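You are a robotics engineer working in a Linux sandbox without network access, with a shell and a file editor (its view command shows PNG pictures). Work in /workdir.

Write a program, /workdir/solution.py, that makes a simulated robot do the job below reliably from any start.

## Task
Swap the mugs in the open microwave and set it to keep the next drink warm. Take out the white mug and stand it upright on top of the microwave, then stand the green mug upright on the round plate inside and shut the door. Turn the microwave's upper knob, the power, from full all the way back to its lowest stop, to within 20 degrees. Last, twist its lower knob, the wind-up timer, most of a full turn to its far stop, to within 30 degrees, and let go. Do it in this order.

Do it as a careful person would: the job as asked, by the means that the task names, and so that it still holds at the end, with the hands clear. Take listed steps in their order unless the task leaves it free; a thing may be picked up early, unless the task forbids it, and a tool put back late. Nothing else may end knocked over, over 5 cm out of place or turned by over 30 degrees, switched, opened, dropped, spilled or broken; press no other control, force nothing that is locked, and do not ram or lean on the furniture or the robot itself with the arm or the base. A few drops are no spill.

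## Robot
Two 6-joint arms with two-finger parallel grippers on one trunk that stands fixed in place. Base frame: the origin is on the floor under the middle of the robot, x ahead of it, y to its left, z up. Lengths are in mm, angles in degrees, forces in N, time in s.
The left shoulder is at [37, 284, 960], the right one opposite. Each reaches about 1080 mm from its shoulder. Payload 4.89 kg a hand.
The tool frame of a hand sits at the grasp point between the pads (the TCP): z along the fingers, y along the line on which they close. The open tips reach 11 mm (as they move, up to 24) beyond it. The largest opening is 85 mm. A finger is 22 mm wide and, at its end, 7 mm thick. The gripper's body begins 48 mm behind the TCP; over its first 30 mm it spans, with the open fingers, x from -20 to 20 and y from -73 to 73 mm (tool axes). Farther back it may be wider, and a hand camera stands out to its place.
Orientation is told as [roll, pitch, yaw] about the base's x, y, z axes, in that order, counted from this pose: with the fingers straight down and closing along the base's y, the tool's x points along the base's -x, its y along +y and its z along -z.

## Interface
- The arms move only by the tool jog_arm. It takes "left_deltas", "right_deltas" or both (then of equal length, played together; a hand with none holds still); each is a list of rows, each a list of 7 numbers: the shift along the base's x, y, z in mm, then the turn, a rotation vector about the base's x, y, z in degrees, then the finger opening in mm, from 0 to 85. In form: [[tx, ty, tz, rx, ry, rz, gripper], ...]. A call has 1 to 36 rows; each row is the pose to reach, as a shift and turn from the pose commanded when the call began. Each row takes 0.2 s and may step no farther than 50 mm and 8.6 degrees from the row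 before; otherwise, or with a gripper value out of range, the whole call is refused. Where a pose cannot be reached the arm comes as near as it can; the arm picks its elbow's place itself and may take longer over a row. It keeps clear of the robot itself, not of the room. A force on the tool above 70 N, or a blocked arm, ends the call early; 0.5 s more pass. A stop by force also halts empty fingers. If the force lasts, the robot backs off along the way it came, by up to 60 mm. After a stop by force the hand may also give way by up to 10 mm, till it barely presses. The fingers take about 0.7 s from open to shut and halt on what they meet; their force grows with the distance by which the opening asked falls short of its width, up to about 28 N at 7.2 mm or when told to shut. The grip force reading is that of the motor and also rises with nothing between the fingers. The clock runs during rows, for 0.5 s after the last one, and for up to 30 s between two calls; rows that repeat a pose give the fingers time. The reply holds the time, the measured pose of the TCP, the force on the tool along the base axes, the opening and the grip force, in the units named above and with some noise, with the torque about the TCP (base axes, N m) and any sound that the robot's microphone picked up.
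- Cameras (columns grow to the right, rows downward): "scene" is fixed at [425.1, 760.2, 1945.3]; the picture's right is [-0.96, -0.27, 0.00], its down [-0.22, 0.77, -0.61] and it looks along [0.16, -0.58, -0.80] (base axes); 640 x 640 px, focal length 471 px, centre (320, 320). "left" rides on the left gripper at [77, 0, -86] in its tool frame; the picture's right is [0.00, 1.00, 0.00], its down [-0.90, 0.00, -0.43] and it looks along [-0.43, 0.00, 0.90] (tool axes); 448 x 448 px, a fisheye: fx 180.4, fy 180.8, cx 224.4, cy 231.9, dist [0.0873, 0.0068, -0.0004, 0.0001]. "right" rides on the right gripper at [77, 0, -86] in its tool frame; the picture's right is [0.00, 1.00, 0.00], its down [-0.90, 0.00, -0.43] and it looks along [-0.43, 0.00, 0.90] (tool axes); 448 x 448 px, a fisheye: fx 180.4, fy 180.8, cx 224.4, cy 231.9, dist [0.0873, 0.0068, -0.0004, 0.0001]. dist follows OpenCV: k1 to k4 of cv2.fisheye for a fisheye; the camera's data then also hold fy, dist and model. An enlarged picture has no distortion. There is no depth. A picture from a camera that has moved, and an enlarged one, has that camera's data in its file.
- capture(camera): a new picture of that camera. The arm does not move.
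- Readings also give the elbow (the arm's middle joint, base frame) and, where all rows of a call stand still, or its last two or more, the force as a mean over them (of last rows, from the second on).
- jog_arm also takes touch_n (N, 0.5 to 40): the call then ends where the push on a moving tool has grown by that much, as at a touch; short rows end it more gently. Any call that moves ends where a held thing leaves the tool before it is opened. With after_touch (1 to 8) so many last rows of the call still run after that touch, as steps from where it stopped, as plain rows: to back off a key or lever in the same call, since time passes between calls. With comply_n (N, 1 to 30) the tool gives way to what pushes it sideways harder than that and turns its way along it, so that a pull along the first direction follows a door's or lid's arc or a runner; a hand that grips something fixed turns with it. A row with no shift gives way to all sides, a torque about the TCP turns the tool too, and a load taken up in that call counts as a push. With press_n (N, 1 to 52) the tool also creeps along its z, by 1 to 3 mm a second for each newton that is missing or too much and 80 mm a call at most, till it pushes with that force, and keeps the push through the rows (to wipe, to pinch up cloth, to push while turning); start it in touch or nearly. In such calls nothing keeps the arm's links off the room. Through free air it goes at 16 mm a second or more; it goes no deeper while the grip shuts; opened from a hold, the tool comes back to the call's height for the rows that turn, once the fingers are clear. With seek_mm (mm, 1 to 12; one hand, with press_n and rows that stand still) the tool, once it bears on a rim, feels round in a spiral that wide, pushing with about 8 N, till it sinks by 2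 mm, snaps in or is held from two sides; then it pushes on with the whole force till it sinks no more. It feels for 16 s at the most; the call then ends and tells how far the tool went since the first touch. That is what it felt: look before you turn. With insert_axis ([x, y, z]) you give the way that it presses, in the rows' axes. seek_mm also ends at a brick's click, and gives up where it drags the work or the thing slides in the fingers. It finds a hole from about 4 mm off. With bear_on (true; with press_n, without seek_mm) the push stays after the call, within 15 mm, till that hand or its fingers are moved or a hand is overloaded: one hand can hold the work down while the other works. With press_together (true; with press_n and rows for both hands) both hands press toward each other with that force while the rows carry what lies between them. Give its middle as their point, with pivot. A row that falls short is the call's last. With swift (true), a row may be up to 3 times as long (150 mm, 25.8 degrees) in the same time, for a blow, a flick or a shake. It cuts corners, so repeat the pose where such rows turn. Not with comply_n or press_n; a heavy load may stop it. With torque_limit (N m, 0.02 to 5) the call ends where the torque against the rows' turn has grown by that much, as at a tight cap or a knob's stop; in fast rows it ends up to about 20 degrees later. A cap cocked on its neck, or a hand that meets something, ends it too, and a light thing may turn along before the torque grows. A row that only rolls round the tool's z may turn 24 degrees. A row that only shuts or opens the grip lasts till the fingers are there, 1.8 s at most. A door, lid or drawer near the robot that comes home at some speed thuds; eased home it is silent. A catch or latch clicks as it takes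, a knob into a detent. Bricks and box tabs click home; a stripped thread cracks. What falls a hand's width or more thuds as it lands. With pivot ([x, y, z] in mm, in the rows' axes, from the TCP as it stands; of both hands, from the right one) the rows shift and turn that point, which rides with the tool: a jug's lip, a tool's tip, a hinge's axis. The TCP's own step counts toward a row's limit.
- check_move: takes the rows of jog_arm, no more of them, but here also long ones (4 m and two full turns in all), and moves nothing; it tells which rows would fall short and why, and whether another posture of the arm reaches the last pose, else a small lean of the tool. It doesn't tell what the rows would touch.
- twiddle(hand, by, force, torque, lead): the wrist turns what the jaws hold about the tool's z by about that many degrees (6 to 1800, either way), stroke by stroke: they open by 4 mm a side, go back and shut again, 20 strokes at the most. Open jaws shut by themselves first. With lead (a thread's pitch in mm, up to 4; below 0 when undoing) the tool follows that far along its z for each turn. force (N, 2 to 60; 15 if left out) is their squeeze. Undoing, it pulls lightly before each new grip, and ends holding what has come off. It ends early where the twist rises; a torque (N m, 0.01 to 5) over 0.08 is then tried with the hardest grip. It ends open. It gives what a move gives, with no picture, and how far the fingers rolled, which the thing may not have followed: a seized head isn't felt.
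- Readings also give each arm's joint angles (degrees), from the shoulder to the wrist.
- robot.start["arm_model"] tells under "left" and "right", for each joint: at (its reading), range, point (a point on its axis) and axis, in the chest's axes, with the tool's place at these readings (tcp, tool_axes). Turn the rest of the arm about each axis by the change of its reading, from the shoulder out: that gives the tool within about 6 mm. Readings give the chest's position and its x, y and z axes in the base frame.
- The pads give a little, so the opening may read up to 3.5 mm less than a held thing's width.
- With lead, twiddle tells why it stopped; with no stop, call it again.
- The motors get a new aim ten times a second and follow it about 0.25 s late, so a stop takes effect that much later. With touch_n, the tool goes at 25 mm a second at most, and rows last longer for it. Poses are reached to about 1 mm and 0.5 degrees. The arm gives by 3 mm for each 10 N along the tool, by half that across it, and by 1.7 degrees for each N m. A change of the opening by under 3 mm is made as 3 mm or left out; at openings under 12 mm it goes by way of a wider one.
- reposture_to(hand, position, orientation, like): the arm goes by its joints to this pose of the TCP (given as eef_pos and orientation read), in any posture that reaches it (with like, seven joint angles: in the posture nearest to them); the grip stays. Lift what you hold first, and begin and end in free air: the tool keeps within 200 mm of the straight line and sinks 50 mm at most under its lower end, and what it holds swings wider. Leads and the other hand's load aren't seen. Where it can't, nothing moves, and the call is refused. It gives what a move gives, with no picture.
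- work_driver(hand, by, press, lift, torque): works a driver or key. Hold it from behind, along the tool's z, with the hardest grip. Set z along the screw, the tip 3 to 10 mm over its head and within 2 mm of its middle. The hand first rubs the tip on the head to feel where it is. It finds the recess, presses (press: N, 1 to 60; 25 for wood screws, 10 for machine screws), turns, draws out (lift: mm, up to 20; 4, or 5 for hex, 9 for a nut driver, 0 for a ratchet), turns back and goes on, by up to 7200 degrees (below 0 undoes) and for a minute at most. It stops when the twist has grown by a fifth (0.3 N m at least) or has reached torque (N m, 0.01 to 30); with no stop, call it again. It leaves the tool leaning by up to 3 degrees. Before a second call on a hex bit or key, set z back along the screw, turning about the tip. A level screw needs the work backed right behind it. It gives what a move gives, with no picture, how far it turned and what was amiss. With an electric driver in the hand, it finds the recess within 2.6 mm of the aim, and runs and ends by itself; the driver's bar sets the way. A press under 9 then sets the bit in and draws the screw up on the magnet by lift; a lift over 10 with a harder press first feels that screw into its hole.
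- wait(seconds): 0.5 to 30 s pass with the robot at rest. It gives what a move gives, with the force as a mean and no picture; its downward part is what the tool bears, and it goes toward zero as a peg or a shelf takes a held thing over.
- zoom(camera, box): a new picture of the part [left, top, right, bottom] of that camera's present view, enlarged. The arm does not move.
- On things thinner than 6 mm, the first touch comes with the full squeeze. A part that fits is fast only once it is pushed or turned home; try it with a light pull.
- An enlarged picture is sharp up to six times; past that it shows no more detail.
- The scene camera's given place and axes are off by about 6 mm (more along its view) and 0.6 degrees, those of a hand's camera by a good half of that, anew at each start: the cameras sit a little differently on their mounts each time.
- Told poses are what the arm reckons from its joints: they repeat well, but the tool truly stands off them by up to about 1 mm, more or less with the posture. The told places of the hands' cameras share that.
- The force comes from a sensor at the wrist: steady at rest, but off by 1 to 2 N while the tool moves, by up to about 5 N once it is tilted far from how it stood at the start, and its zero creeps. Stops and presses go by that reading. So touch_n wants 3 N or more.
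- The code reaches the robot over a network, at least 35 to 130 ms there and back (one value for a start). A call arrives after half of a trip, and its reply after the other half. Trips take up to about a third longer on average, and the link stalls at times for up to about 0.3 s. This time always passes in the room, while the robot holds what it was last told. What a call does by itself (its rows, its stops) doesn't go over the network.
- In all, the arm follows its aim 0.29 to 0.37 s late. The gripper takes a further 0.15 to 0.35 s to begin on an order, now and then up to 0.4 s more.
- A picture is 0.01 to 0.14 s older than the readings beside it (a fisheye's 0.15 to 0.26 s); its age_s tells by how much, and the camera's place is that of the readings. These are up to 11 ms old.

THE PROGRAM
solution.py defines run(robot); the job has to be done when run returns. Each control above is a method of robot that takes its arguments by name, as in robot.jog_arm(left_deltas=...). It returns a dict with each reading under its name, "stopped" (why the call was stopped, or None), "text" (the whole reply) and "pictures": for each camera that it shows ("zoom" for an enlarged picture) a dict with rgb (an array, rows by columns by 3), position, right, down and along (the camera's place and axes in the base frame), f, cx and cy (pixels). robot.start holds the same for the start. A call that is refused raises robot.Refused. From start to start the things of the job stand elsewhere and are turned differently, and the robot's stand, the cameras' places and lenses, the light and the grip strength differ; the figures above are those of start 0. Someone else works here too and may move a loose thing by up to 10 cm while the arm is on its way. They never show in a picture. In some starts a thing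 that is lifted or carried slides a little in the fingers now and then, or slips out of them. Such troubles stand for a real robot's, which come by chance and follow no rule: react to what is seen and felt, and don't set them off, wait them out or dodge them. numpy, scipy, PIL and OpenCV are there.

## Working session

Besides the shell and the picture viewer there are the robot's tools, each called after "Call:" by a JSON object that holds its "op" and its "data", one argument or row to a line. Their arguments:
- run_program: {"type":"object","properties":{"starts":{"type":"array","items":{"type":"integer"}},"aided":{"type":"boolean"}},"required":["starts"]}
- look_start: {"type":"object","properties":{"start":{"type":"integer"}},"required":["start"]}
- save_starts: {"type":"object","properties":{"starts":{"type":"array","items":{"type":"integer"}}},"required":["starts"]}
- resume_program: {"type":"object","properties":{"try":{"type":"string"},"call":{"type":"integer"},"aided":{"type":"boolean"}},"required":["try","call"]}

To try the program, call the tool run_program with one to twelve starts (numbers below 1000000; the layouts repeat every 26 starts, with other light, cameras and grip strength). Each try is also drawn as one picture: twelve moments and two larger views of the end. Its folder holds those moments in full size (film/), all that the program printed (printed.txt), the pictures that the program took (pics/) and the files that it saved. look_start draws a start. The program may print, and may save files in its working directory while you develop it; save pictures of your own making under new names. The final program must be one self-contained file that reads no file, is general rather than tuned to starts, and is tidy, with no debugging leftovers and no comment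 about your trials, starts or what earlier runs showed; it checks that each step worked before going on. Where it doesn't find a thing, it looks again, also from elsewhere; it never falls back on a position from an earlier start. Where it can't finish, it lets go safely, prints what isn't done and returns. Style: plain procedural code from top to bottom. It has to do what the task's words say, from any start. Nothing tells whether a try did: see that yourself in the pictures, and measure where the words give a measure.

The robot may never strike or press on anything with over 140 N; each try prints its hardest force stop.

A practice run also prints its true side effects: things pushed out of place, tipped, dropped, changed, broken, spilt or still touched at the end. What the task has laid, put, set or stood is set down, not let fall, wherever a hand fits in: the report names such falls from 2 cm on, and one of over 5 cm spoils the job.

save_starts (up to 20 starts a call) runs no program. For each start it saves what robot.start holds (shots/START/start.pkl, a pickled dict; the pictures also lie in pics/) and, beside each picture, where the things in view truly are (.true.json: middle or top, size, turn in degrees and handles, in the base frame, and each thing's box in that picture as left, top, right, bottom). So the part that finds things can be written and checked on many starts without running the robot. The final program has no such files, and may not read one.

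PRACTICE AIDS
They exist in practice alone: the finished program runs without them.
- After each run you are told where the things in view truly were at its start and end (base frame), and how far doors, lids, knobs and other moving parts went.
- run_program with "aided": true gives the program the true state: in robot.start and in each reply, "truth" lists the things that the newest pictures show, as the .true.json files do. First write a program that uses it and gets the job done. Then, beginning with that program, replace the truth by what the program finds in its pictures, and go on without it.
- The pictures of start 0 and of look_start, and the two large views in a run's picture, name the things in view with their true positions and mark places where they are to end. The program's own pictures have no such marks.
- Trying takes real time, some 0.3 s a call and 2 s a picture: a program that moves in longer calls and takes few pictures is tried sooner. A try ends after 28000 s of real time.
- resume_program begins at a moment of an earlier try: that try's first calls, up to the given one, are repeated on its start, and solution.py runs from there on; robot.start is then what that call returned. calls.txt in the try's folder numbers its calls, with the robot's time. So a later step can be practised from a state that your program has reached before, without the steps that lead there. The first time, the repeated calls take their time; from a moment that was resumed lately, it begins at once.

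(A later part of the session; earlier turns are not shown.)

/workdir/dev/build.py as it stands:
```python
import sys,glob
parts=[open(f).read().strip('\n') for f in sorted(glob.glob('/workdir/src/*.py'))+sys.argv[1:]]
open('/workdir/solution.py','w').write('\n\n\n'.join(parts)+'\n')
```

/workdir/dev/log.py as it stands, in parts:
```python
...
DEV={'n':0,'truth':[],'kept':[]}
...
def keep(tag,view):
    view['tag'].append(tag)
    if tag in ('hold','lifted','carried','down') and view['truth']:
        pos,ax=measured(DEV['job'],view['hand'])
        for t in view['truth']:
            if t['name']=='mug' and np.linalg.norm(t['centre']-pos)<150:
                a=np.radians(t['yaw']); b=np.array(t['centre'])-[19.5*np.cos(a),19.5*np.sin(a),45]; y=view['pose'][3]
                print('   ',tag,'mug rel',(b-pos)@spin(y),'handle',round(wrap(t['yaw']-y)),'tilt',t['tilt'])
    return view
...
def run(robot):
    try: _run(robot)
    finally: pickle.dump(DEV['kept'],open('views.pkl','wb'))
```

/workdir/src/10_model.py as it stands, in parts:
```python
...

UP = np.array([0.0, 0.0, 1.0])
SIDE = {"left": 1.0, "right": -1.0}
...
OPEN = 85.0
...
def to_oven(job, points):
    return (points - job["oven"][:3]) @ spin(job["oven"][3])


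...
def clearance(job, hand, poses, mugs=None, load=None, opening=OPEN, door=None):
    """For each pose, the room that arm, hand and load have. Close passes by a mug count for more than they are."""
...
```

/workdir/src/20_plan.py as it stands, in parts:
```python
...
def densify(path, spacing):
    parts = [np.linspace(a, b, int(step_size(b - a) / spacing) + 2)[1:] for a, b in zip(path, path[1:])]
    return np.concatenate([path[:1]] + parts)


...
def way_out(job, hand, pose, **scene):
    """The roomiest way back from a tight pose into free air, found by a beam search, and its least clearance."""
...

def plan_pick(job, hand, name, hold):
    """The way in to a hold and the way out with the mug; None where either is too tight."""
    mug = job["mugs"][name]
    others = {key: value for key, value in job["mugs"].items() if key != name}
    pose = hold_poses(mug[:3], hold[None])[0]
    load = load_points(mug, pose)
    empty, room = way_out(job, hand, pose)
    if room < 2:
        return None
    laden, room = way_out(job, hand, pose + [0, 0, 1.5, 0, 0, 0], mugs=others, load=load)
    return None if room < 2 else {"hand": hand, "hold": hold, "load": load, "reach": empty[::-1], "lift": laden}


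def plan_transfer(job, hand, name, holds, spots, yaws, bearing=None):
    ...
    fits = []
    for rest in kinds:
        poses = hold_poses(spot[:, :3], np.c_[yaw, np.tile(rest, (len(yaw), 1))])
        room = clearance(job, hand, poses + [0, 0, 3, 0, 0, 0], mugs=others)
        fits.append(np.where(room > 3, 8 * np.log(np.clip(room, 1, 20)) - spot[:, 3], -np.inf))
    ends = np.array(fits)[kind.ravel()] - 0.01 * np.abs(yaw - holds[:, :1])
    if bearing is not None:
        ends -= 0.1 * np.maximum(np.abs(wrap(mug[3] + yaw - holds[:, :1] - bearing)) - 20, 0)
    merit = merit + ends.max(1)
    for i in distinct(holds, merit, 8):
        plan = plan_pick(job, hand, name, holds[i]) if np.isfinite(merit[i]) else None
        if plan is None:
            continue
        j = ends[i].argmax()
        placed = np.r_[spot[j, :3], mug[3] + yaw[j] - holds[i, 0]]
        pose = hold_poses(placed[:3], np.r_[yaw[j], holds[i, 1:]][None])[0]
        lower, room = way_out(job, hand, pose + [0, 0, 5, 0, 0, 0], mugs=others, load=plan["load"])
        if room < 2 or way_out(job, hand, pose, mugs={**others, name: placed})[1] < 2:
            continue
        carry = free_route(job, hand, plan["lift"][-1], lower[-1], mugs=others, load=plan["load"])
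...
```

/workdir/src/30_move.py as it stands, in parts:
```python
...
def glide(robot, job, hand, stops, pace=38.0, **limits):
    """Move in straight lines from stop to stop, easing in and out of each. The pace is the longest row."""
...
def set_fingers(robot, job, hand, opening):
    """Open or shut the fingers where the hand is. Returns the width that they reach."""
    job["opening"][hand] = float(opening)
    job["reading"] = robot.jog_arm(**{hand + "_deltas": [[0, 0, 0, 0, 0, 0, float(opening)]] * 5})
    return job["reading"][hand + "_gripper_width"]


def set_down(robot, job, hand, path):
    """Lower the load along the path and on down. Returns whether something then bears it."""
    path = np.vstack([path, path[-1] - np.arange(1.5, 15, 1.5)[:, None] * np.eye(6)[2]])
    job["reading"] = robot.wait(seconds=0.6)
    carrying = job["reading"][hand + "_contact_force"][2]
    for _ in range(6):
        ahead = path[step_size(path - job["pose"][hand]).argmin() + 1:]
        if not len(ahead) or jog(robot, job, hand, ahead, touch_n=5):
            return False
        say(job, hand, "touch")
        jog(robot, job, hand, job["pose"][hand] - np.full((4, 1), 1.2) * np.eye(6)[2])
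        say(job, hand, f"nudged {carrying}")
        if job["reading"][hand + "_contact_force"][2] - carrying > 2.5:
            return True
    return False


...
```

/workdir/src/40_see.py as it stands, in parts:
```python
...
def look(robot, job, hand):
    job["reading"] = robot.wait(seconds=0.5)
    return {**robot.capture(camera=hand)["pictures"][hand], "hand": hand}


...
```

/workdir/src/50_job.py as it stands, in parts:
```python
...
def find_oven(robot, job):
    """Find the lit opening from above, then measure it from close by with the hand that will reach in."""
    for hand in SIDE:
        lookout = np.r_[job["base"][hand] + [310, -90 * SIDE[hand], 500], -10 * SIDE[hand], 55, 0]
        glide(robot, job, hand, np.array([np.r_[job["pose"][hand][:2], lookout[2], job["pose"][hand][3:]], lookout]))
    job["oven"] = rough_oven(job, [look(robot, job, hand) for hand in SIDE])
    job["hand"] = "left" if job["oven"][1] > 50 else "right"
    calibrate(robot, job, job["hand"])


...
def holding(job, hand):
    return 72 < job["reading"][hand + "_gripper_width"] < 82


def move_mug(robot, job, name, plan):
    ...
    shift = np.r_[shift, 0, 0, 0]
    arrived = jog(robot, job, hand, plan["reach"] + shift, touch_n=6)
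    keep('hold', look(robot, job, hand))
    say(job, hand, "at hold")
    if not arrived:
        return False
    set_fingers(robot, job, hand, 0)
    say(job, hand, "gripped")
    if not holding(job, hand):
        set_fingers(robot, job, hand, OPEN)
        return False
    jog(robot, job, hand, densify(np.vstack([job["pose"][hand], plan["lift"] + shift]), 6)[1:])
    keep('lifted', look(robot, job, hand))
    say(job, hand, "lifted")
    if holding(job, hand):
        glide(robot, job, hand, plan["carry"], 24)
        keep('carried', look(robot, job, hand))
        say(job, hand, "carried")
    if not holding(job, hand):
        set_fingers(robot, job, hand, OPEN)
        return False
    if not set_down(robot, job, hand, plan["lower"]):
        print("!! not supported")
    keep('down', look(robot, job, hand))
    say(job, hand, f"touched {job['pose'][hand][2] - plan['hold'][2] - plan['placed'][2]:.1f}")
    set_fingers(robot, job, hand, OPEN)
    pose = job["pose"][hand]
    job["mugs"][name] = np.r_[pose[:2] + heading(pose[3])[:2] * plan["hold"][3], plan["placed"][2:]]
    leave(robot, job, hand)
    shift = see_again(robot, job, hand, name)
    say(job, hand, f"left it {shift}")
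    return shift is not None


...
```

View /workdir/dev/m1.png

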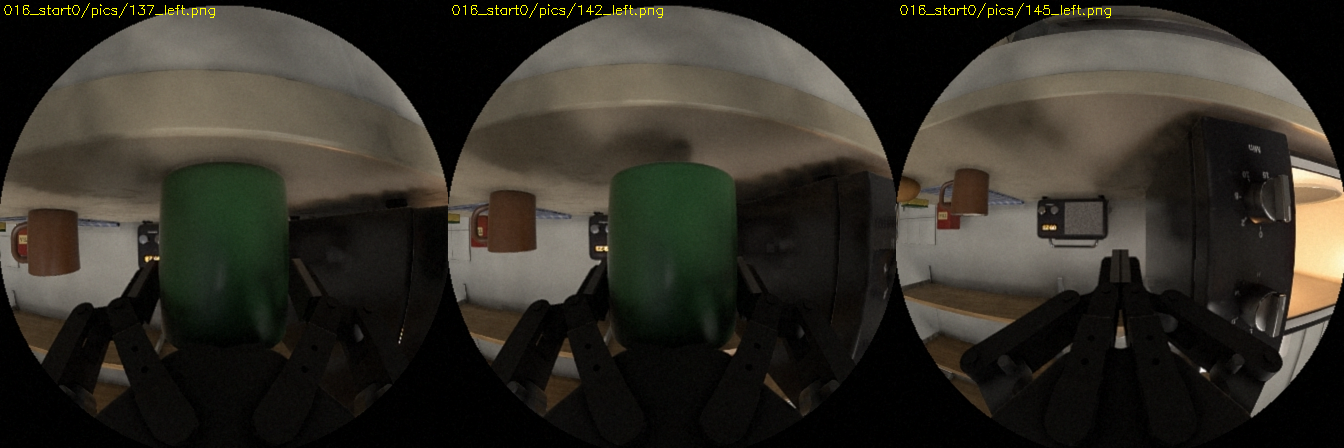

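```bash
cd /workdir && python - <<'EOF'
p='src/20_plan.py'; s=open(p).read()
s=s.replace('''def plan_pick(job, hand, name, hold):
    """The way in to a hold and the way out with the mug; None where either is too tight."""''','''def plan_pick(job, hand, name, hold, rise):
    """The way in to a hold and the way out with the mug, first straight up; None where either is too tight."""''')
s=s.replace('''    laden, room = way_out(job, hand, pose + [0, 0, 1.5, 0, 0, 0], mugs=others, load=load)
    return None if room < 2 else {"hand": hand, "hold": hold, "load": load, "reach": empty[::-1], "lift": laden}
''','''    laden, room = way_out(job, hand, pose + rise * RAISE, mugs=others, load=load)
    laden = densify(np.vstack([pose + 1.5 * RAISE, laden]), 8)
    if min(room, clearance(job, hand, laden, mugs=others, load=load).min()) < 2:
        return None
    return {"hand": hand, "hold": hold, "load": load, "reach": empty[::-1], "lift": laden}
''')
s=s.replace('''        plan = plan_pick(job, hand, name, holds[i]) if np.isfinite(merit[i]) else None''','''        plan = plan_pick(job, hand, name, holds[i], rise) if np.isfinite(merit[i]) else None''')
s=s.replace('''    merit = merit + ends.max(1)
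''','''    merit = merit + ends.max(1)
    on_counter = to_oven(job, mug[:3])[2] < 10
    rise = spots[0, 2] + 10 - mug[2] if on_counter else 1.5
''')
open(p,'w').write(s)
p='src/10_model.py'; s=open(p).read()
s=s.replace('UP = np.array([0.0, 0.0, 1.0])','UP, RAISE = np.eye(3)[2], np.eye(6)[2]')
open(p,'w').write(s)
p='src/30_move.py'; s=open(p).read()
s=s.replace('np.eye(6)[2]','RAISE')
open(p,'w').write(s)
p='src/50_job.py'; s=open(p).read()
s=s.replace('''        lookout = np.r_[job["base"][hand] + [310, -90 * SIDE[hand], 500], -10 * SIDE[hand], 55, 0]
        glide(robot, job, hand, np.array([np.r_[job["pose"][hand][:2], lookout[2], job["pose"][hand][3:]], lookout]))
''','''        glide(robot, job, hand, np.r_[job["base"][hand] + [310, -90 * SIDE[hand], 500], -10 * SIDE[hand], 55, 0])
''')
s=s.replace('''    if not holding(job, hand):
        set_fingers(robot, job, hand, OPEN)
        return False
    if not set_down''','''    if not holding(job, hand):
        set_fingers(robot, job, hand, OPEN)
        job["mugs"][name][:2] = job["pose"][hand][:2]
        keep('lost', look(robot, job, hand))
        return False
    if not set_down''')
s=s.replace('''    job["mugs"][name] = np.r_[pose[:2] + heading''','''    job["mugs"][name] = np.r_[pose[:2] + heading''')
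open(p,'w').write(s)
p='dev/log.py'; s=open(p).read()
s=s.replace("'carried','down')","'carried','down','lost')").replace("np.linalg.norm(t['centre']-pos)<150","np.linalg.norm((t['centre']-pos)[:2])<70")
s=s.replace("""    finally: pickle.dump(DEV['kept'],open('views.pkl','wb'))""","""    except Exception as e:
        import traceback; print('EXC',repr(e),[(f.name,f.lineno) for f in traceback.extract_tb(e.__traceback__)][1:])
    finally: pickle.dump(DEV['kept'],open('views.pkl','wb')); LOG.close(); _print('\\n'.join(l[:150] for l in open('log.txt').read().split('\\n') if l.startswith(('!!','EXC','pointer','NOTE','Not')))[-900:])""")
s=s.replace("DEV={","LOG=open('log.txt','w'); _print=print\ndef print(*a): _print(*a,file=LOG,flush=True)\nDEV={")
open(p,'w').write(s)
EOF
export OMP_NUM_THREADS=1 OPENBLAS_NUM_THREADS=1
(python dev/plantest.py 0 1 2 3 4 5 6 7 8 9 10 11 12 > dev/o1.txt 2>&1 &
python dev/plantest.py 13 14 15 16 17 18 19 20 21 22 23 24 25 > dev/o2.txt 2>&1; wait); cat dev/o1.txt dev/o2.txt | grep -v white; grep -c OK dev/o1.txt dev/o2.txt; python dev/build.py dev/log.py dev/aided.py
```

```text
0 green [686. 247.] [ 143. -549.] 45 OK r hold[60 70 70  1] h-15 c10/13/8 n8/3 ->[  20 -420    0]-5 | l hold[ 5 25 62  1] h-10 c8/16/8 n9/4 ->[118   0  52]10 2.9s
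1 green [686. 447.] [ 205. -405.] -98 OK r hold[40 60 70  1] h-138 c11/13/8 n9/2 ->[  20 -460    0]-38 | l hold[10 25 62  1] h-48 c8/20/8 n9/4 ->[118   0  52]-38 1.9s
2 green [686. 247.] [ 222. -434.] -136 OK r hold[ 0 70 70  1] h-136 c10/13/8 n8/2 ->[  20 -420    0]-36 | l hold[ 5 25 62  1] h-41 c8/14/8 n9/4 ->[118   0  52]-21 3.9s
3 green [686. 247.] [ 266. -474.] 135 OK r hold[80 40 62  1] h55 c5/13/8 n10/3 ->[  20 -420    0]15 | l hold[ 5 25 62  1] h10 c8/14/8 n9/4 ->[118   0  52]30 5.2s
4 green [536. 297.] [  18. -399.] -95 OK l hold[ 0 25 45  1] h-95 c5/15/8 n9/4 ->[133   0  52]-80 2.8s
5 green [ 586. -253.] [ 215. -355.] -55 OK r hold[10 25 62  1] h-65 c8/8/8 n9/4 ->[118   0  52]-55 2.2s
6 green [686. 447.] [ 100. -489.] 14 OK l hold[10 25 68  1] h4 c11/18/6 n9/4 ->[118   0  52]14 1.8s
7 green [736. 497.] [ 255. -537.] 167 OK l hold[ 0 22 84  1] h167 c10/19/3 n10/4 ->[118   0  52]172 2.5s
8 green [536. 297.] [ 356. -482.] -74 OK r hold[-40  40  62   1] h-34 c5/13/8 n10/2 ->[  20 -420    0]-24 | l hold[ 0 25 62  1] h-24 c7/20/8 n9/4 ->[118   0  52]-9 3.4s
9 green [686. 247.] [ 103. -386.] 114 OK r hold[80 40 62  1] h34 c5/13/8 n9/2 ->[  20 -420    0]-6 | l hold[ 5 25 62  1] h-11 c8/14/8 n9/5 ->[118   0  52]9 3.2s
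10 green [486. 347.] [ 110. -442.] 37 OK l hold[10 22 62  1] h27 c2/2/8 n10/4 ->[118   0  52]42 4.2s
11 green [ 635. -103.] [ 338. -532.] -81 OK r hold[-40  25  68   1] h-41 c11/20/7 n9/4 ->[118   0  52]-51 2.3s
12 green [ 635. -103.] [ 179. -346.] -5 OK r hold[35 25 68  1] h-40 c11/15/7 n9/4 ->[118   0  52]-50 2.2s
13 green [686. 247.] [ 309. -484.] 75 OK r hold[50 50 62  1] h25 c9/13/8 n10/2 ->[  20 -420    0]-5 | l hold[ 5 25 62  1] h-10 c8/16/8 n9/4 ->[118   0  52]10 2.7s
14 green [686. 247.] [ 190. -321.] -139 OK r hold[80 70 62  1] h141 c7/5/8 n10/2 ->[  20 -420    0]-119 | l hold[-20  25  45   1] h-99 c5/14/8 n9/3 ->[133   0  52]-84 5.1s
15 green [686. 247.] [ 110. -389.] 5 OK r hold[-30  70  62   1] h35 c8/13/8 n11/2 ->[  20 -420    0]-5 | l hold[ 5 25 62  1] h-10 c8/16/8 n9/4 ->[118   0  52]10 3.2s
16 green [686. 247.] [ 339. -499.] 167 OK r hold[-30  50  70   1] h-163 c10/13/8 n9/2 ->[  20 -420    0]-63 | l hold[-10  25  62   1] h-53 c8/15/8 n9/5 ->[118   0  52]-33 2.1s
17 green [686. 247.] [ 251. -450.] -18 OK r hold[-40  50  62   1] h22 c9/13/8 n10/3 ->[  20 -420    0]-18 | l hold[ 5 25 62  1] h-23 c8/14/8 n9/4 ->[118   0  52]-3 4.0s
18 green [536. 297.] [ 199. -519.] -152 OK r hold[-100   50   62    1] h-52 c9/13/8 n10/3 ->[  20 -420    0]-22 | l hold[ 0 25 62  1] h-22 c7/20/8 n9/4 ->[118   0  52]-7 4.7s
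19 green [686. 247.] [ 199. -473.] -35 OK r hold[-60  70  62   1] h25 c8/13/8 n10/2 ->[  20 -420    0]-35 | l hold[ 5 25 62  1] h-40 c8/19/8 n9/4 ->[118   0  52]-20 3.7s
20 green [536. 297.] [ 113. -406.] -100 OK r hold[-50  70  62   1] h-50 c7/13/8 n10/2 ->[  20 -420    0]-30 | l hold[ 0 25 62  1] h-30 c7/18/8 n9/4 ->[118   0  52]-15 3.0s
21 green [686. 247.] [  35. -488.] 122 OK r hold[100  70  62   1] h22 c7/13/8 n9/2 ->[  20 -420    0]-8 | l hold[ 5 25 62  1] h-13 c8/17/8 n9/4 ->[118   0  52]7 4.4s
22 green [736. 397.] [ 202. -368.] -47 OK r hold[10 40 62  1] h-57 c5/13/8 n10/2 ->[  20 -460    0]-37 | l hold[15 25 62  1] h-52 c7/20/8 n9/3 ->[118   0  52]-37 2.6s
23 green [686. 247.] [  67. -408.] 179 OK l hold[10 22 81  1] h169 c7/14/5 n8/4 ->[118   0  52]-176 1.4s
24 green [686. 447.] [ 157. -382.] 33 OK r hold[-10  70  62   1] h43 c7/13/8 n10/2 ->[  20 -460    0]3 | l hold[10 25 62  1] h-7 c8/16/8 n9/4 ->[118   0  52]3 3.2s
25 green [586. 347.] [  27. -421.] -130 OK l hold[-35  25  45   1] h-95 c5/10/8 n9/4 ->[133   0  52]-85 1.6s
dev/o1.txt:26
dev/o2.txt:26
```

Call:
{"op": "run_program", "data": {
  "starts": [5,10,1,2,4,7,11,14],
  "aided": true
}}

```text
start 5: the program ran to its end; ended at 208 s after 119 calls; force stops 0; side effects: none; picture: runs/018_start5/film.png
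truly, at the start (base frame, mm): mug middle [730.0, -319.0, 1077.0], turned -147.0 degrees; microwave top top [748.0, -300.0, 1250.0], turned -90.0 degrees; mug middle [812.0, -624.0, 1025.0], turned -55.0 degrees; microwave plate top [734.0, -253.0, 1032.0], turned -90.0 degrees; microwave door middle [382.0, -56.0, 1121.0], turned to 100.0 degrees (shut 0.0, open 100.0); microwave power dial middle [540.0, -474.0, 1174.0], turned to 180.0 degrees (shut 0.0, open 180.0); microwave timer dial middle [540.0, -474.0, 1077.0], turned to 0.0 degrees (shut 0.0, open 300.0)
truly, at the end (base frame, mm): mug middle [733.0, -315.0, 1295.0], turned -134.0 degrees; microwave top top [748.0, -300.0, 1250.0], turned -90.0 degrees; mug middle [715.0, -270.0, 1077.0], turned -55.0 degrees; microwave door middle [400.0, -150.0, 1121.0], turned to 67.6 degrees (shut 0.0, open 100.0); microwave power dial middle [540.0, -474.0, 1174.0], turned to 180.0 degrees (shut 0.0, open 180.0); microwave timer dial middle [540.0, -474.0, 1077.0], turned to 0.0 degrees (shut 0.0, open 300.0)
truly, parts that move: microwave door turns from 0 (shut) to 100 (open) degrees: 100 at the start, 67.6 to 100 on the way, 67.6 at the end; microwave power dial turns from 0 (shut) to 180 (open) degrees: 180 at the start, 180 to 180 on the way, 180 at the end; microwave timer dial turns from 0 (shut) to 300 (open) degrees: 0 at the start, 0 to 0 on the way, 0 at the end; microwave turntable turns from 0 (shut) to 90 (open) degrees: -0 at the start, -0.1 to 0.7 on the way, 0.7 at the end; radio volume knob turns from 0 (shut) to 270 (open) degrees: 0 at the start, 0 to 0 on the way, 0 at the end; radio tuning knob turns from 0 (shut) to 270 (open) degrees: 0 at the start, 0 to 0 on the way, 0 at the end
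!! 208.1 ['left hand out of reach, approached as far as the arm can: row 25 (row 25: the arm would meet the other arm; short by 5.0 mm and 0.0 degrees
EXC Trouble('something stops the door') [('run', 874), ('shut_door', 802), ('swing_door', 792)]

start 10: the program ran to its end; ended at 77 s after 54 calls; force stops 0; side effects: tea mug broken; tea mug was dropped, not set down; mug was let fall 6105 cm into its place; picture: runs/018_start10/film.png
truly, at the start (base frame, mm): mug middle [590.0, 348.0, 1077.0], turned 34.0 degrees; microwave top top [648.0, 300.0, 1250.0], turned -90.0 degrees; mug middle [612.0, -83.0, 1025.0], turned 37.0 degrees; microwave plate top [634.0, 348.0, 1032.0], turned -90.0 degrees; microwave door middle [282.0, 544.0, 1121.0], turned to 100.0 degrees (shut 0.0, open 100.0); microwave power dial middle [440.0, 127.0, 1174.0], turned to 180.0 degrees (shut 0.0, open 180.0); microwave timer dial middle [440.0, 127.0, 1077.0], turned to 0.0 degrees (shut 0.0, open 300.0); mug middle [624.0, -337.0, 1025.0], turned -110.0 degrees; bread roll middle [573.0, -510.0, 1007.0]; radio tuning knob middle [911.0, -269.0, 1036.0], turned to 0.0 degrees (shut 0.0, open 270.0); radio volume knob middle [911.0, -222.0, 1036.0], turned to 0.0 degrees (shut 0.0, open 270.0)
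truly, at the end (base frame, mm): mug middle [-181210.0, -11228.0, -59983.0], turned 10.0 degrees; microwave top top [648.0, 300.0, 1250.0], turned -90.0 degrees; mug middle [612.0, -83.0, 1025.0], turned 37.0 degrees; microwave plate top [634.0, 348.0, 1032.0], turned -90.0 degrees; microwave door middle [282.0, 544.0, 1121.0], turned to 100.0 degrees (shut 0.0, open 100.0); microwave power dial middle [440.0, 127.0, 1174.0], turned to 180.0 degrees (shut 0.0, open 180.0); microwave timer dial middle [440.0, 127.0, 1077.0], turned to 0.0 degrees (shut 0.0, open 300.0); microwave turntable middle [634.0, 348.0, 1028.0], turned to 0.5 degrees (shut 0.0, open 90.0)
truly, parts that move: microwave door turns from 0 (shut) to 100 (open) degrees: 100 at the start, 100 to 100 on the way, 100 at the end; microwave power dial turns from 0 (shut) to 180 (open) degrees: 180 at the start, 180 to 180 on the way, 180 at the end; microwave timer dial turns from 0 (shut) to 300 (open) degrees: 0 at the start, 0 to 0 on the way, 0 at the end; radio tuning knob turns from 0 (shut) to 270 (open) degrees: 0 at the start, 0 to 0 on the way, 0 at the end; radio volume knob turns from 0 (shut) to 270 (open) degrees: 0 at the start, 0 to 0 on the way, 0 at the end; microwave turntable turns from 0 (shut) to 90 (open) degrees: -0 at the start, -0 to 0.5 on the way, 0.5 at the end
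!! 65.5 [] stopped in row 8 (left hand): the held thing left the tool; the commanded pose is now the measured one
EXC TypeError("'NoneType' object is not subscriptable") [('run', 874), ('take_out_white', 773), ('bring', 765)]

start 1: the program ran to its end; ended at 406 s after 198 calls; force stops 0; side effects: none; picture: runs/018_start1/film.png
truly, at the start (base frame, mm): mug middle [879.0, 499.0, 1077.0], turned 5.0 degrees; microwave top top [848.0, 400.0, 1250.0], turned -90.0 degrees; mug middle [888.0, 23.0, 1025.0], turned -98.0 degrees; microwave plate top [834.0, 447.0, 1032.0], turned -90.0 degrees; microwave door middle [482.0, 644.0, 1121.0], turned to 100.0 degrees (shut 0.0, open 100.0); microwave power dial middle [640.0, 226.0, 1174.0], turned to 180.0 degrees (shut 0.0, open 180.0); microwave timer dial middle [640.0, 226.0, 1077.0], turned to 0.0 degrees (shut 0.0, open 300.0); bread roll middle [773.0, -410.0, 1007.0]; mug middle [824.0, -237.0, 1025.0], turned -110.0 degrees
truly, at the end (base frame, mm): mug middle [787.0, 392.0, 1295.0], turned -25.0 degrees; microwave top top [848.0, 400.0, 1250.0], turned -90.0 degrees; mug middle [847.0, 435.0, 1077.0], turned 53.0 degrees; microwave door middle [668.0, 456.0, 1121.0], turned to 0.0 degrees (shut 0.0, open 100.0); microwave power dial middle [640.0, 226.0, 1174.0], turned to 0.0 degrees (shut 0.0, open 180.0); microwave timer dial middle [640.0, 226.0, 1077.0], turned to 297.5 degrees (shut 0.0, open 300.0)
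truly, parts that move: microwave door turns from 0 (shut) to 100 (open) degrees: 100 at the start, -0 to 100 on the way, 0 at the end; microwave power dial turns from 0 (shut) to 180 (open) degrees: 180 at the start, -0 to 180 on the way, 0 at the end; microwave timer dial turns from 0 (shut) to 300 (open) degrees: 0 at the start, 0 to 300 on the way, 297.5 at the end; microwave turntable turns from 0 (shut) to 90 (open) degrees: -0 at the start, -0.2 to 1634.6 on the way, 1634.6 at the end; radio volume knob turns from 0 (shut) to 270 (open) degrees: 0 at the start, 0 to 0 on the way, 0 at the end; radio tuning knob turns from 0 (shut) to 270 (open) degrees: 0 at the start, 0 to 0 on the way, 0 at the end
!! 224.4 [] stopped in row 3 (left hand): the held thing left the tool; the commanded pose is now the measured one
pointer 0.0
pointer 298.1

start 2: the program ran to its end; ended at 444 s after 223 calls; force stops 0; side effects: none; picture: runs/018_start2/film.png
truly, at the start (base frame, mm): mug middle [856.0, 195.0, 1077.0], turned 180.0 degrees; microwave top top [848.0, 200.0, 1250.0], turned -90.0 degrees; mug middle [894.0, -201.0, 1025.0], turned -136.0 degrees; microwave plate top [834.0, 247.0, 1032.0], turned -90.0 degrees; microwave door middle [482.0, 444.0, 1121.0], turned to 100.0 degrees (shut 0.0, open 100.0); microwave power dial middle [640.0, 26.0, 1174.0], turned to 180.0 degrees (shut 0.0, open 180.0); microwave timer dial middle [640.0, 26.0, 1077.0], turned to 0.0 degrees (shut 0.0, open 300.0)
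truly, at the end (base frame, mm): mug middle [828.0, 196.0, 1295.0], turned -170.0 degrees; microwave top top [848.0, 200.0, 1250.0], turned -90.0 degrees; mug middle [821.0, 244.0, 1077.0], turned -40.0 degrees; microwave door middle [668.0, 256.0, 1121.0], turned to 0.0 degrees (shut 0.0, open 100.0); microwave power dial middle [640.0, 26.0, 1174.0], turned to 0.0 degrees (shut 0.0, open 180.0); microwave timer dial middle [640.0, 26.0, 1077.0], turned to 297.6 degrees (shut 0.0, open 300.0)
truly, parts that move: microwave door turns from 0 (shut) to 100 (open) degrees: 100 at the start, -0 to 100 on the way, 0 at the end; microwave power dial turns from 0 (shut) to 180 (open) degrees: 180 at the start, 0 to 180 on the way, 0 at the end; microwave timer dial turns from 0 (shut) to 300 (open) degrees: 0 at the start, 0 to 300 on the way, 297.6 at the end; microwave turntable turns from 0 (shut) to 90 (open) degrees: -0 at the start, -0 to 1573.5 on the way, 1573.5 at the end; radio volume knob turns from 0 (shut) to 270 (open) degrees: 0 at the start, 0 to 0 on the way, 0 at the end; radio tuning knob turns from 0 (shut) to 270 (open) degrees: 0 at the start, 0 to 0 on the way, 0 at the end
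pointer 0.0
pointer 298.2

start 4: the program ran to its end; ended at 344 s after 161 calls; force stops 0; side effects: none; picture: runs/018_start4/film.png
truly, at the start (base frame, mm): mug middle [627.0, 314.0, 1077.0], turned -172.0 degrees; microwave top top [698.0, 250.0, 1250.0], turned -90.0 degrees; mug middle [552.0, -121.0, 1025.0], turned -95.0 degrees; microwave door middle [332.0, 494.0, 1121.0], turned to 100.0 degrees (shut 0.0, open 100.0); microwave power dial middle [490.0, 77.0, 1174.0], turned to 180.0 degrees (shut 0.0, open 180.0); microwave timer dial middle [490.0, 77.0, 1077.0], turned to 0.0 degrees (shut 0.0, open 300.0); mug middle [674.0, -387.0, 1025.0], turned -110.0 degrees; bread roll middle [623.0, -560.0, 1007.0]
truly, at the end (base frame, mm): mug middle [677.0, 247.0, 1295.0], turned -168.0 degrees; microwave top top [698.0, 250.0, 1250.0], turned -90.0 degrees; mug middle [675.0, 278.0, 1077.0], turned -72.0 degrees; microwave door middle [518.0, 306.0, 1121.0], turned to 0.0 degrees (shut 0.0, open 100.0); microwave power dial middle [490.0, 77.0, 1174.0], turned to 0.0 degrees (shut 0.0, open 180.0); microwave timer dial middle [490.0, 77.0, 1077.0], turned to 297.6 degrees (shut 0.0, open 300.0)
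truly, parts that move: microwave door turns from 0 (shut) to 100 (open) degrees: 100 at the start, -0 to 100 on the way, 0 at the end; microwave power dial turns from 0 (shut) to 180 (open) degrees: 180 at the start, -0 to 180 on the way, 0 at the end; microwave timer dial turns from 0 (shut) to 300 (open) degrees: 0 at the start, 0 to 300 on the way, 297.6 at the end; microwave turntable turns from 0 (shut) to 90 (open) degrees: 0 at the start, 0 to 1591.4 on the way, 1591.4 at the end; radio volume knob turns from 0 (shut) to 270 (open) degrees: 0 at the start, 0 to 0 on the way, 0 at the end
pointer 0.0
pointer 298.2

start 7: the program ran to its end; ended at 364 s after 165 calls; force stops 0; side effects: none; picture: runs/018_start7/film.png
truly, at the start (base frame, mm): mug middle [886.0, 526.0, 1077.0], turned -17.0 degrees; microwave top top [898.0, 450.0, 1250.0], turned -90.0 degrees; mug middle [972.0, -36.0, 1025.0], turned 167.0 degrees; microwave plate top [884.0, 497.0, 1032.0], turned -90.0 degrees; microwave door middle [532.0, 694.0, 1121.0], turned to 100.0 degrees (shut 0.0, open 100.0); microwave power dial middle [690.0, 276.0, 1174.0], turned to 180.0 degrees (shut 0.0, open 180.0); microwave timer dial middle [690.0, 276.0, 1077.0], turned to 0.0 degrees (shut 0.0, open 300.0); bread roll middle [823.0, -360.0, 1007.0]; mug middle [874.0, -187.0, 1025.0], turned -110.0 degrees
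truly, at the end (base frame, mm): mug middle [914.0, 443.0, 1295.0], turned -22.0 degrees; microwave top top [898.0, 450.0, 1250.0], turned -90.0 degrees; mug middle [913.0, 420.0, 1077.0], turned -71.0 degrees; microwave door middle [718.0, 506.0, 1121.0], turned to 0.0 degrees (shut 0.0, open 100.0); microwave power dial middle [690.0, 276.0, 1174.0], turned to 0.0 degrees (shut 0.0, open 180.0); microwave timer dial middle [690.0, 276.0, 1077.0], turned to 297.3 degrees (shut 0.0, open 300.0)
truly, parts that move: microwave door turns from 0 (shut) to 100 (open) degrees: 100 at the start, 0 to 100 on the way, 0 at the end; microwave power dial turns from 0 (shut) to 180 (open) degrees: 180 at the start, 0 to 180 on the way, 0 at the end; microwave timer dial turns from 0 (shut) to 300 (open) degrees: 0 at the start, 0 to 300 on the way, 297.3 at the end; microwave turntable turns from 0 (shut) to 90 (open) degrees: -0 at the start, -0 to 1604 on the way, 1604 at the end; radio volume knob turns from 0 (shut) to 270 (open) degrees: 0 at the start, 0 to 0 on the way, 0 at the end; radio tuning knob turns from 0 (shut) to 270 (open) degrees: 0 at the start, 0 to 0 on the way, 0 at the end
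!! 178.1 [] stopped in row 4 (left hand): the held thing left the tool; the commanded pose is now the measured one
pointer 0.0
pointer 298.1

start 11: the program ran to its end; ended at 310 s after 167 calls; force stops 0; side effects: something was spilt; picture: runs/018_start11/film.png
truly, at the start (base frame, mm): mug middle [842.0, -123.0, 1077.0], turned 32.0 degrees; microwave top top [797.0, -150.0, 1250.0], turned -90.0 degrees; mug middle [976.0, -654.0, 1025.0], turned -81.0 degrees; microwave plate top [783.0, -103.0, 1032.0], turned -90.0 degrees; microwave door middle [432.0, 94.0, 1121.0], turned to 100.0 degrees (shut 0.0, open 100.0); microwave power dial middle [590.0, -324.0, 1174.0], turned to 180.0 degrees (shut 0.0, open 180.0); microwave timer dial middle [590.0, -324.0, 1077.0], turned to 0.0 degrees (shut 0.0, open 300.0)
truly, at the end (base frame, mm): mug middle [812.0, -139.0, 1295.0], turned 32.0 degrees; microwave top top [797.0, -150.0, 1250.0], turned -90.0 degrees; mug middle [769.0, -113.0, 1077.0], turned -38.0 degrees; microwave door middle [618.0, -94.0, 1121.0], turned to 0.0 degrees (shut 0.0, open 100.0); microwave power dial middle [590.0, -324.0, 1174.0], turned to 180.0 degrees (shut 0.0, open 180.0); microwave timer dial middle [590.0, -324.0, 1077.0], turned to 0.0 degrees (shut 0.0, open 300.0); microwave turntable middle [783.0, -103.0, 1028.0], turned to -0.3 degrees (shut 0.0, open 90.0)
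truly, parts that move: microwave door turns from 0 (shut) to 100 (open) degrees: 100 at the start, -0 to 100 on the way, 0 at the end; microwave power dial turns from 0 (shut) to 180 (open) degrees: 180 at the start, 180 to 180 on the way, 180 at the end; microwave timer dial turns from 0 (shut) to 300 (open) degrees: 0 at the start, 0 to 0 on the way, 0 at the end; microwave turntable turns from 0 (shut) to 90 (open) degrees: 0 at the start, -0.3 to 0 on the way, -0.3 at the end; radio volume knob turns from 0 (shut) to 270 (open) degrees: 0 at the start, 0 to 0 on the way, 0 at the end; radio tuning knob turns from 0 (shut) to 270 (open) degrees: 0 at the start, 0 to 0 on the way, 0 at the end
5.2 ['left hand out of reach, approached as far as the arm can: row 5 (row 5: joint 3 at its end (1 is at the shoulder); short by 12.0 mm and 0.0
!! 306.9 ['left hand out of reach, approached as far as the arm can: row 13 (row 13: the arm would meet the other arm; short by 21.0 mm and 2.0 degree
!! 307.9 ['left hand out of reach, approached as far as the arm can: row 1 (row 1: the arm would meet the other arm; short by 6.0 mm and 1.0 degrees)'
!! 308.8 ['left hand out of reach, approached as far as the arm can: row 1 (row 1: the arm would meet the other arm; short by 8.0 mm and 0.0 degrees)'
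!! 309.7 ['left hand out of reach, approached as far as the arm can: row 1 (row 1: the arm would meet the other arm; short by 8.0 mm and 1.0 degrees)'
EXC Trouble('the left arm cannot get where it is needed') [('run', 874), ('turn_power_down', 858), ('turn_knob', 831), ('read_knob', 824), ('look_from

start 14: the program ran to its end; ended at 443 s after 222 calls; force stops 0; side effects: none; picture: runs/018_start14/film.png
truly, at the start (base frame, mm): mug middle [836.0, 327.0, 1077.0], turned -93.0 degrees; microwave top top [848.0, 200.0, 1250.0], turned -90.0 degrees; mug middle [861.0, -87.0, 1025.0], turned -139.0 degrees; microwave plate top [834.0, 247.0, 1032.0], turned -90.0 degrees; microwave door middle [482.0, 444.0, 1121.0], turned to 100.0 degrees (shut 0.0, open 100.0); microwave power dial middle [640.0, 26.0, 1174.0], turned to 180.0 degrees (shut 0.0, open 180.0); microwave timer dial middle [640.0, 26.0, 1077.0], turned to 0.0 degrees (shut 0.0, open 300.0)
truly, at the end (base frame, mm): mug middle [840.0, 182.0, 1295.0], turned -107.0 degrees; microwave top top [848.0, 200.0, 1250.0], turned -90.0 degrees; mug middle [820.0, 230.0, 1077.0], turned -88.0 degrees; microwave door middle [668.0, 256.0, 1121.0], turned to 0.0 degrees (shut 0.0, open 100.0); microwave power dial middle [640.0, 26.0, 1174.0], turned to 0.0 degrees (shut 0.0, open 180.0); microwave timer dial middle [640.0, 26.0, 1077.0], turned to 297.6 degrees (shut 0.0, open 300.0)
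truly, parts that move: microwave door turns from 0 (shut) to 100 (open) degrees: 100 at the start, 0 to 100 on the way, 0 at the end; microwave power dial turns from 0 (shut) to 180 (open) degrees: 180 at the start, -0 to 180 on the way, 0 at the end; microwave timer dial turns from 0 (shut) to 300 (open) degrees: 0 at the start, 0 to 300 on the way, 297.6 at the end; microwave turntable turns from 0 (shut) to 90 (open) degrees: 0 at the start, -0.2 to 1586.8 on the way, 1586.8 at the end; radio volume knob turns from 0 (shut) to 270 (open) degrees: 0 at the start, 0 to 0 on the way, 0 at the end
pointer 0.0
pointer 298.1
```

```bash
cd /workdir; for s in 10 1 7 11; do echo "=== $s"; cut -c1-170 runs/018_start$s/log.txt | grep -v 'knob touch\|stroke\|latch\|feel' | head -70; done
```

```text
=== 10
49s left at reach white [12. 31. 62.  1.] [0. 0. 0.] [ 17.6 -18.7 137.4] F [1.2, -3.3, -1.9] w 85.1  
    hold mug rel [  1.1   0.4 -61.5] handle 22 tilt 0
54s left at hold [ 86.8 -10.5 113.5] F [1.8, -3.2, -2.5] w 85.1  
57s left gripped [ 86.7 -10.5 113.7] F [1.6, -3.3, -1.9] w 77.5  
    lifted mug rel [  2.   -0.5 -61.8] handle 22 tilt 0
63s left lifted [  9.6 -13.5 142.8] F [1.9, -3.8, -5.4] w 77.5  
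!! 65.5 [] stopped in row 8 (left hand): the held thing left the tool; the commanded pose is now the measured one
67s left carried [-45.8 -51.6 188. ] F [2.3, -3.1, -2.8] w 0.0  
tilt {'name': 'mug', 'centre': [-181210.0, -11228.0, -59983.0], 'size': [117.0, 78.0, 90.0], 'yaw': 10.0, 'tilt': 48, 'foot_top_z': [-60063.0, -59903.0], 'handles': [[-18
tilt {'name': 'mug', 'centre': [-181210.0, -11228.0, -59983.0], 'size': [117.0, 78.0, 90.0], 'yaw': 10.0, 'tilt': 48, 'foot_top_z': [-60063.0, -59903.0], 'handles': [[-18
EXC TypeError("'NoneType' object is not subscriptable") [('run', 874), ('take_out_white', 773), ('bring', 765)]
=== 1
44s left at reach white [24. 16. 81.  1.] [0. 0. 0.] [ 57.   14.5 142.7] F [3.1, -6.1, 1.9] w 85.2  
    hold mug rel [  0.5  -0.  -81.2] handle -19 tilt 0
51s left at hold [173.1  50.1 133.2] F [2.4, -6.4, 1.9] w 85.2  
54s left gripped [173.   49.8 133.3] F [1.9, -6.6, 1.8] w 79.2  
    lifted mug rel [  0.5   0.5 -81.6] handle -20 tilt 0
64s left lifted [ 23.2  22.4 162.6] F [2.9, -5.6, -0.6] w 79.2  
    carried mug rel [ -0.7   0.8 -85.9] handle -26 tilt 1
76s left carried [ 62.2 -47.3 380.9] F [3.1, -5.0, 0.2] w 77.5  
79s left touch [ 88.1 -47.  357.1] F [2.9, -5.2, 2.9] w 77.5 stopped in row 6 (left hand): the force on the tool changed  
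81s left nudged -0.1 [ 88.6 -47.1 357.3] F [3.5, -6.0, 5.5] w 77.5  
    down mug rel [ -5.3   0.3 -87.3] handle -25 tilt 0
82s left touched 4.9 [ 88.6 -47.1 357.3] F [3.2, -5.6, 5.8] w 77.5  
88s left left it [-5.8  0.2  0. ] [ 34.3 -47.  369.5] F [3.7, -5.4, 2.7] w 85.2  
133s right at reach green [40. 60. 70.  1.] [0. 0. 0.] [ 174.3 -431.   121.5] F [-1.7, 2.9, -0.2] w 85.2  
    hold mug rel [  1.2  -0.3 -69.9] handle -138 tilt 0
138s right at hold [ 203.6 -405.2   69.9] F [-1.5, 2.9, -0.1] w 85.2  
140s right gripped [ 203.8 -405.5   70.2] F [-0.8, 2.0, -0.2] w 79.2  
    lifted mug rel [  0.2   0.9 -70.4] handle -137 tilt 0
143s right lifted [ 203.8 -405.5   97.4] F [-0.9, 2.4, -4.7] w 79.2  
    carried mug rel [  0.9   1.  -71.4] handle -135 tilt 0
150s right carried [  20.2 -462.5  101.4] F [0.2, 1.1, -6.0] w 78.8  
154s right touch [  19.8 -461.    71.7] F [-0.1, 0.5, -3.6] w 78.8 stopped in row 9 (right hand): the force on the tool changed 
156s right nudged -5.9 [  19.8 -461.    71.7] F [-0.8, 0.3, -1.8] w 78.8  
    down mug rel [  1.3   0.6 -71.7] handle -135 tilt 0
157s right touched 0.5 [  19.8 -461.    71.7] F [-0.5, 0.2, -1.6] w 78.8  
163s right left it [-0.6  0.2  0. ] [  26.5 -497.9  121.1] F [-0.6, 1.4, -1.7] w 85.2  
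180s left at reach green [10. 25. 62.  1.] [0. 0. 0.] [ -42.6 -470.7   81.8] F [2.7, -4.4, 2.2] w 85.2  
    hold mug rel [  0.9  -0.2 -61.4] handle -45 tilt 0
185s left at hold [  18.1 -459.8   61.4] F [2.2, -4.9, 2.4] w 85.2  
187s left gripped [  18.2 -460.1   61.7] F [1.6, -4.5, 2.3] w 78.5  
    lifted mug rel [  1.1   0.8 -61.5] handle -45 tilt 1
192s left lifted [  11.1 -460.8  127.5] F [3.5, -4.5, -2.4] w 78.5  
    carried mug rel [  2.1   0.7 -63.8] handle -51 tilt 2
204s left carried [ 21.7   1.4 142.8] F [2.3, -5.4, -2.4] w 76.8  
211s left touch [116.6   0.1 116.2] F [3.5, -4.2, 0.6] w 76.8 stopped in row 18 (left hand): the force on the tool changed 
212s left nudged -2.4 [116.2  -0.3 116.2] F [3.2, -4.4, 4.8] w 76.8  
    down mug rel [  2.3   0.7 -63.2] handle -51 tilt 2
213s left touched 1.0 [116.1  -0.3 116.2] F [3.4, -4.6, 4.9] w 76.8  
220s left left it [-0.3  0.5  0. ] [ 54.7  -6.7 130.9] F [2.8, -5.3, 2.4] w 85.2  
!! 224.4 [] stopped in row 3 (left hand): the held thing left the tool; the commanded pose is now the measured one
253s left swung 8.0 [-85.7 -94.4 271.2] F [0.5, -0.7, 0.8] w 0.0  
pointer 0.0
pointer 298.1
=== 7
46s left at reach white [16. 22. 74.  1.] [0. 0. 0.] [ 65.9  22.1 133.4] F [-5.7, 4.4, -0.5] w 85.1  
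    hold mug rel [  1.3   0.4 -73.9] handle -33 tilt 0
50s left at hold [130.2  34.  125.9] F [-6.1, 4.0, 0.0] w 85.1  
53s left gripped [130.1  33.8 126.1] F [-6.0, 4.3, 0.2] w 79.2  
    lifted mug rel [  1.    0.2 -74. ] handle -34 tilt 1
61s left lifted [ 20.4  26.9 154. ] F [-5.7, 4.5, -3.7] w 79.2  
    carried mug rel [  1.5   0.3 -73.7] handle -33 tilt 0
72s left carried [135.4 -51.6 375.7] F [-5.5, 3.9, -3.4] w 79.2  
76s left touch [159.6 -47.1 344.2] F [-5.5, 4.8, -1.7] w 79.2 stopped in row 11 (left hand): the force on the tool changed 
78s left nudged -3.3 [158.9 -47.2 344.2] F [-5.4, 4.1, 2.4] w 79.2  
    down mug rel [  1.1   0.4 -74.2] handle -34 tilt 0
79s left touched -1.0 [158.9 -47.3 344.2] F [-5.4, 3.9, 2.2] w 79.2  
86s left left it [-0.7  0.2  0. ] [ 98.7 -59.8 356.8] F [-5.1, 4.5, -0.4] w 85.1  
126s left at reach green [ 0. 22. 84.  1.] [0. 0. 0.] [ 205.4 -525.4  133. ] F [-5.0, 4.8, -0.3] w 85.1  
    hold mug rel [  1.   -0.1 -84. ] handle 167 tilt 0
131s left at hold [ 254.  -537.3   84. ] F [-5.0, 4.6, -0.5] w 85.1  
133s left gripped [ 253.9 -537.    84.2] F [-4.1, 4.5, -0.2] w 79.6  
    lifted mug rel [  1.4  -0.4 -84. ] handle 167 tilt 0
139s left lifted [ 237.8 -541.1  148. ] F [-4.9, 4.7, -4.7] w 79.6  
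    carried mug rel [  1.6  -1.  -83.9] handle 167 tilt 0
157s left carried [ 22.5   2.2 163.9] F [-5.4, 4.3, -4.7] w 79.6  
164s left touch [117.   -0.1 136.3] F [-5.6, 4.1, -2.8] w 79.6 stopped in row 18 (left hand): the force on the tool changed 
165s left nudged -4.9 [117.2  -0.1 136.3] F [-4.5, 4.2, 0.1] w 79.6  
    down mug rel [  1.   -1.  -84.3] handle 166 tilt 0
166s left touched -0.9 [117.2  -0.1 136.3] F [-5.9, 3.9, -1.0] w 79.6  
173s left left it [ 0.3 -1.   0. ] [ 43.8  -5.2 141.7] F [-4.9, 4.7, -0.6] w 85.1  
!! 178.1 [] stopped in row 4 (left hand): the held thing left the tool; the commanded pose is now the measured one
207s left swung 8.0 [-85.9 -94.5 272.3] F [-1.0, 0.4, 0.0] w 0.0  
pointer 0.0
pointer 298.1
=== 11
44s right at reach white [-16.  14.  90.  15.] [0. 0. 0.] [ 64.2  -4.8 146.1] F [-3.7, -1.2, -2.5] w 85.2  
    hold mug rel [ 14.8  -0.  -90.3] handle 48 tilt 0
51s right at hold [176.2 -26.2 142.3] F [-4.0, -0.9, -2.7] w 85.2  
53s right gripped [176.1 -26.2 142.4] F [-4.2, -0.9, -2.4] w 78.0  
    lifted mug rel [ 14.8  -0.1 -90.7] handle 48 tilt 1
55s right lifted [176.3 -26.2 146.7] F [-3.8, -0.7, -5.8] w 78.0  
    carried mug rel [ 14.5  -0.  -90.8] handle 48 tilt 0
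57s right carried [176.5 -26.3 146.8] F [-4.1, -1.1, -5.9] w 78.0  
65s right touch [ 64.7   4.6 142.7] F [-4.3, -0.8, -2.9] w 78.0 stopped in row 18 (right hand): the force on the tool change 
67s right nudged -6.1 [ 64.6   4.7 142.8] F [-3.3, -0.5, -0.1] w 78.0  
    down mug rel [ 14.4  -0.1 -90.8] handle 48 tilt 0
68s right touched -0.5 [ 64.6   4.7 142.8] F [-2.9, -0.5, -0.2] w 78.0  
74s right left it [-0.7  0.2  0. ] [ 19.2  14.3 151.4] F [-3.2, -1.1, -2.2] w 85.2  
78s right at reach white [ 0. 31. 62.  1.] [0. 0. 0.] [ 15.6   0.6 134.4] F [-2.8, -1.6, -1.6] w 85.2  
    hold mug rel [  1.2  -0.2 -62. ] handle 32 tilt 0
83s right at hold [ 77.3   0.9 114. ] F [-2.7, -1.9, -2.7] w 85.2  
85s right gripped [ 77.1   0.8 114.2] F [-3.3, -2.1, -2.5] w 78.4  
    lifted mug rel [  1.8   0.7 -61.7] handle 32 tilt 0
91s right lifted [ 10.7   0.  143.7] F [-2.2, -1.3, -5.4] w 78.4  
    carried mug rel [  2.2   1.5 -61.9] handle 32 tilt 0
102s right carried [145.3 -46.8 359.9] F [-3.3, -0.7, -5.5] w 78.4  
106s right touch [158.7 -47.2 332.3] F [-2.1, -1.1, -2.1] w 78.4 stopped in row 9 (right hand): the force on the tool changed 
107s right nudged -5.6 [158.8 -47.3 332.2] F [-1.3, -1.2, 0.3] w 78.4  
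    down mug rel [  1.7   1.  -62.2] handle 32 tilt 0
108s right touched -0.9 [158.8 -47.3 332.2] F [-1.5, -1.2, 0.4] w 78.4  
114s right left it [0.8 0.9 0. ] [ 97.9 -46.7 352.7] F [-2.7, -0.8, -2.5] w 85.2  
138s right at reach green [-40.  25.  68.   1.] [0. 0. 0.] [ 289.3 -495.2   92. ] F [-3.9, -0.8, -2.3] w 85.2  
    hold mug rel [  1.1  -0.2 -67.5] handle -41 tilt 0
143s right at hold [ 337.2 -530.9   67.5] F [-3.2, -0.6, -2.1] w 85.2  
145s right gripped [ 337.3 -531.1   67.9] F [-5.4, -1.2, -2.1] w 79.2  
    lifted mug rel [  1.7   1.8 -67.7] handle -40 tilt 0
150s right lifted [ 332.2 -526.1  132.7] F [-3.5, -0.9, -7.1] w 79.2  
!! 153.0 [] stopped in row 11 (right hand): the held thing left the tool; the commanded pose is now the measured one
    carried mug rel [  34.8   19.5 -171.9] handle -39 tilt 0
154s right carried [ 264.5 -495.3  171.9] F [-3.8, -1.0, -2.7] w 0.0  
    lost mug rel [  34.8   19.4 -171.9] handle -39 tilt 0
179s right at reach green [-40.  25.  68.   1.] [0. 0. 0.] [ 249.6 -471.   109.2] F [-3.5, -1.4, -2.3] w 85.2  
    hold mug rel [  1.1  -0.3 -68. ] handle -30 tilt 0
184s right at hold [ 303.7 -495.7   68. ] F [-3.7, -0.7, -2.4] w 85.2  
186s right gripped [ 303.4 -495.8   68.5] F [-5.9, -2.7, 0.2] w 78.0  
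    lifted mug rel [  1.6   1.6 -68.5] handle -28 tilt 1
192s right lifted [ 291.5 -493.6  143.5] F [-3.2, -0.9, -7.1] w 78.0  
    carried mug rel [  2.2   2.5 -68.6] handle -29 tilt 0
210s right carried [ 13.3  -0.7 150.6] F [-3.2, -1.6, -6.8] w 78.0  
217s right touch [116.4   0.3 120.7] F [-3.4, -2.4, -5.8] w 78.0 stopped in row 20 (right hand): the force on the tool change 
219s right nudged -6.6 [116.7   0.4 120.8] F [-2.3, -1.6, -2.7] w 78.0  
    down mug rel [  1.7   1.9 -68.8] handle -28 tilt 0
220s right touched -0.5 [116.6   0.4 120.8] F [-2.5, -1.5, -2.2] w 78.0  
227s right left it [1.2 1.9 0. ] [ 44.7   8.4 133.5] F [-3.4, -1.1, -2.6] w 85.2  
264s left swung 8.0 [-92.  -94.3 270.3] F [0.1, 0.8, 0.6] w 0.0  
!! 265.2 ['left hand out of reach, approached as far as the arm can: row 5 (row 5: joint 3 at its end (1 is at the shoulder); short by 12.0 mm and 0.0 degrees)'] None
!! 306.9 ['left hand out of reach, approached as far as the arm can: row 13 (row 13: the arm would meet the other arm; short by 21.0 mm and 2.0 degrees)'] None
!! 307.9 ['left hand out of reach, approached as far as the arm can: row 1 (row 1: the arm would meet the other arm; short by 6.0 mm and 1.0 degrees)'] None
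!! 308.8 ['left hand out of reach, approached as far as the arm can: row 1 (row 1: the arm would meet the other arm; short by 8.0 mm and 0.0 degrees)'] None
!! 309.7 ['left hand out of reach, approached as far as the arm can: row 1 (row 1: the arm would meet the other arm; short by 8.0 mm and 1.0 degrees)'] None
EXC Trouble('the left arm cannot get where it is needed') [('run', 874), ('turn_power_down', 858), ('turn_knob', 831), ('read_knob', 824), ('look_from', 651), ('travel', 
```

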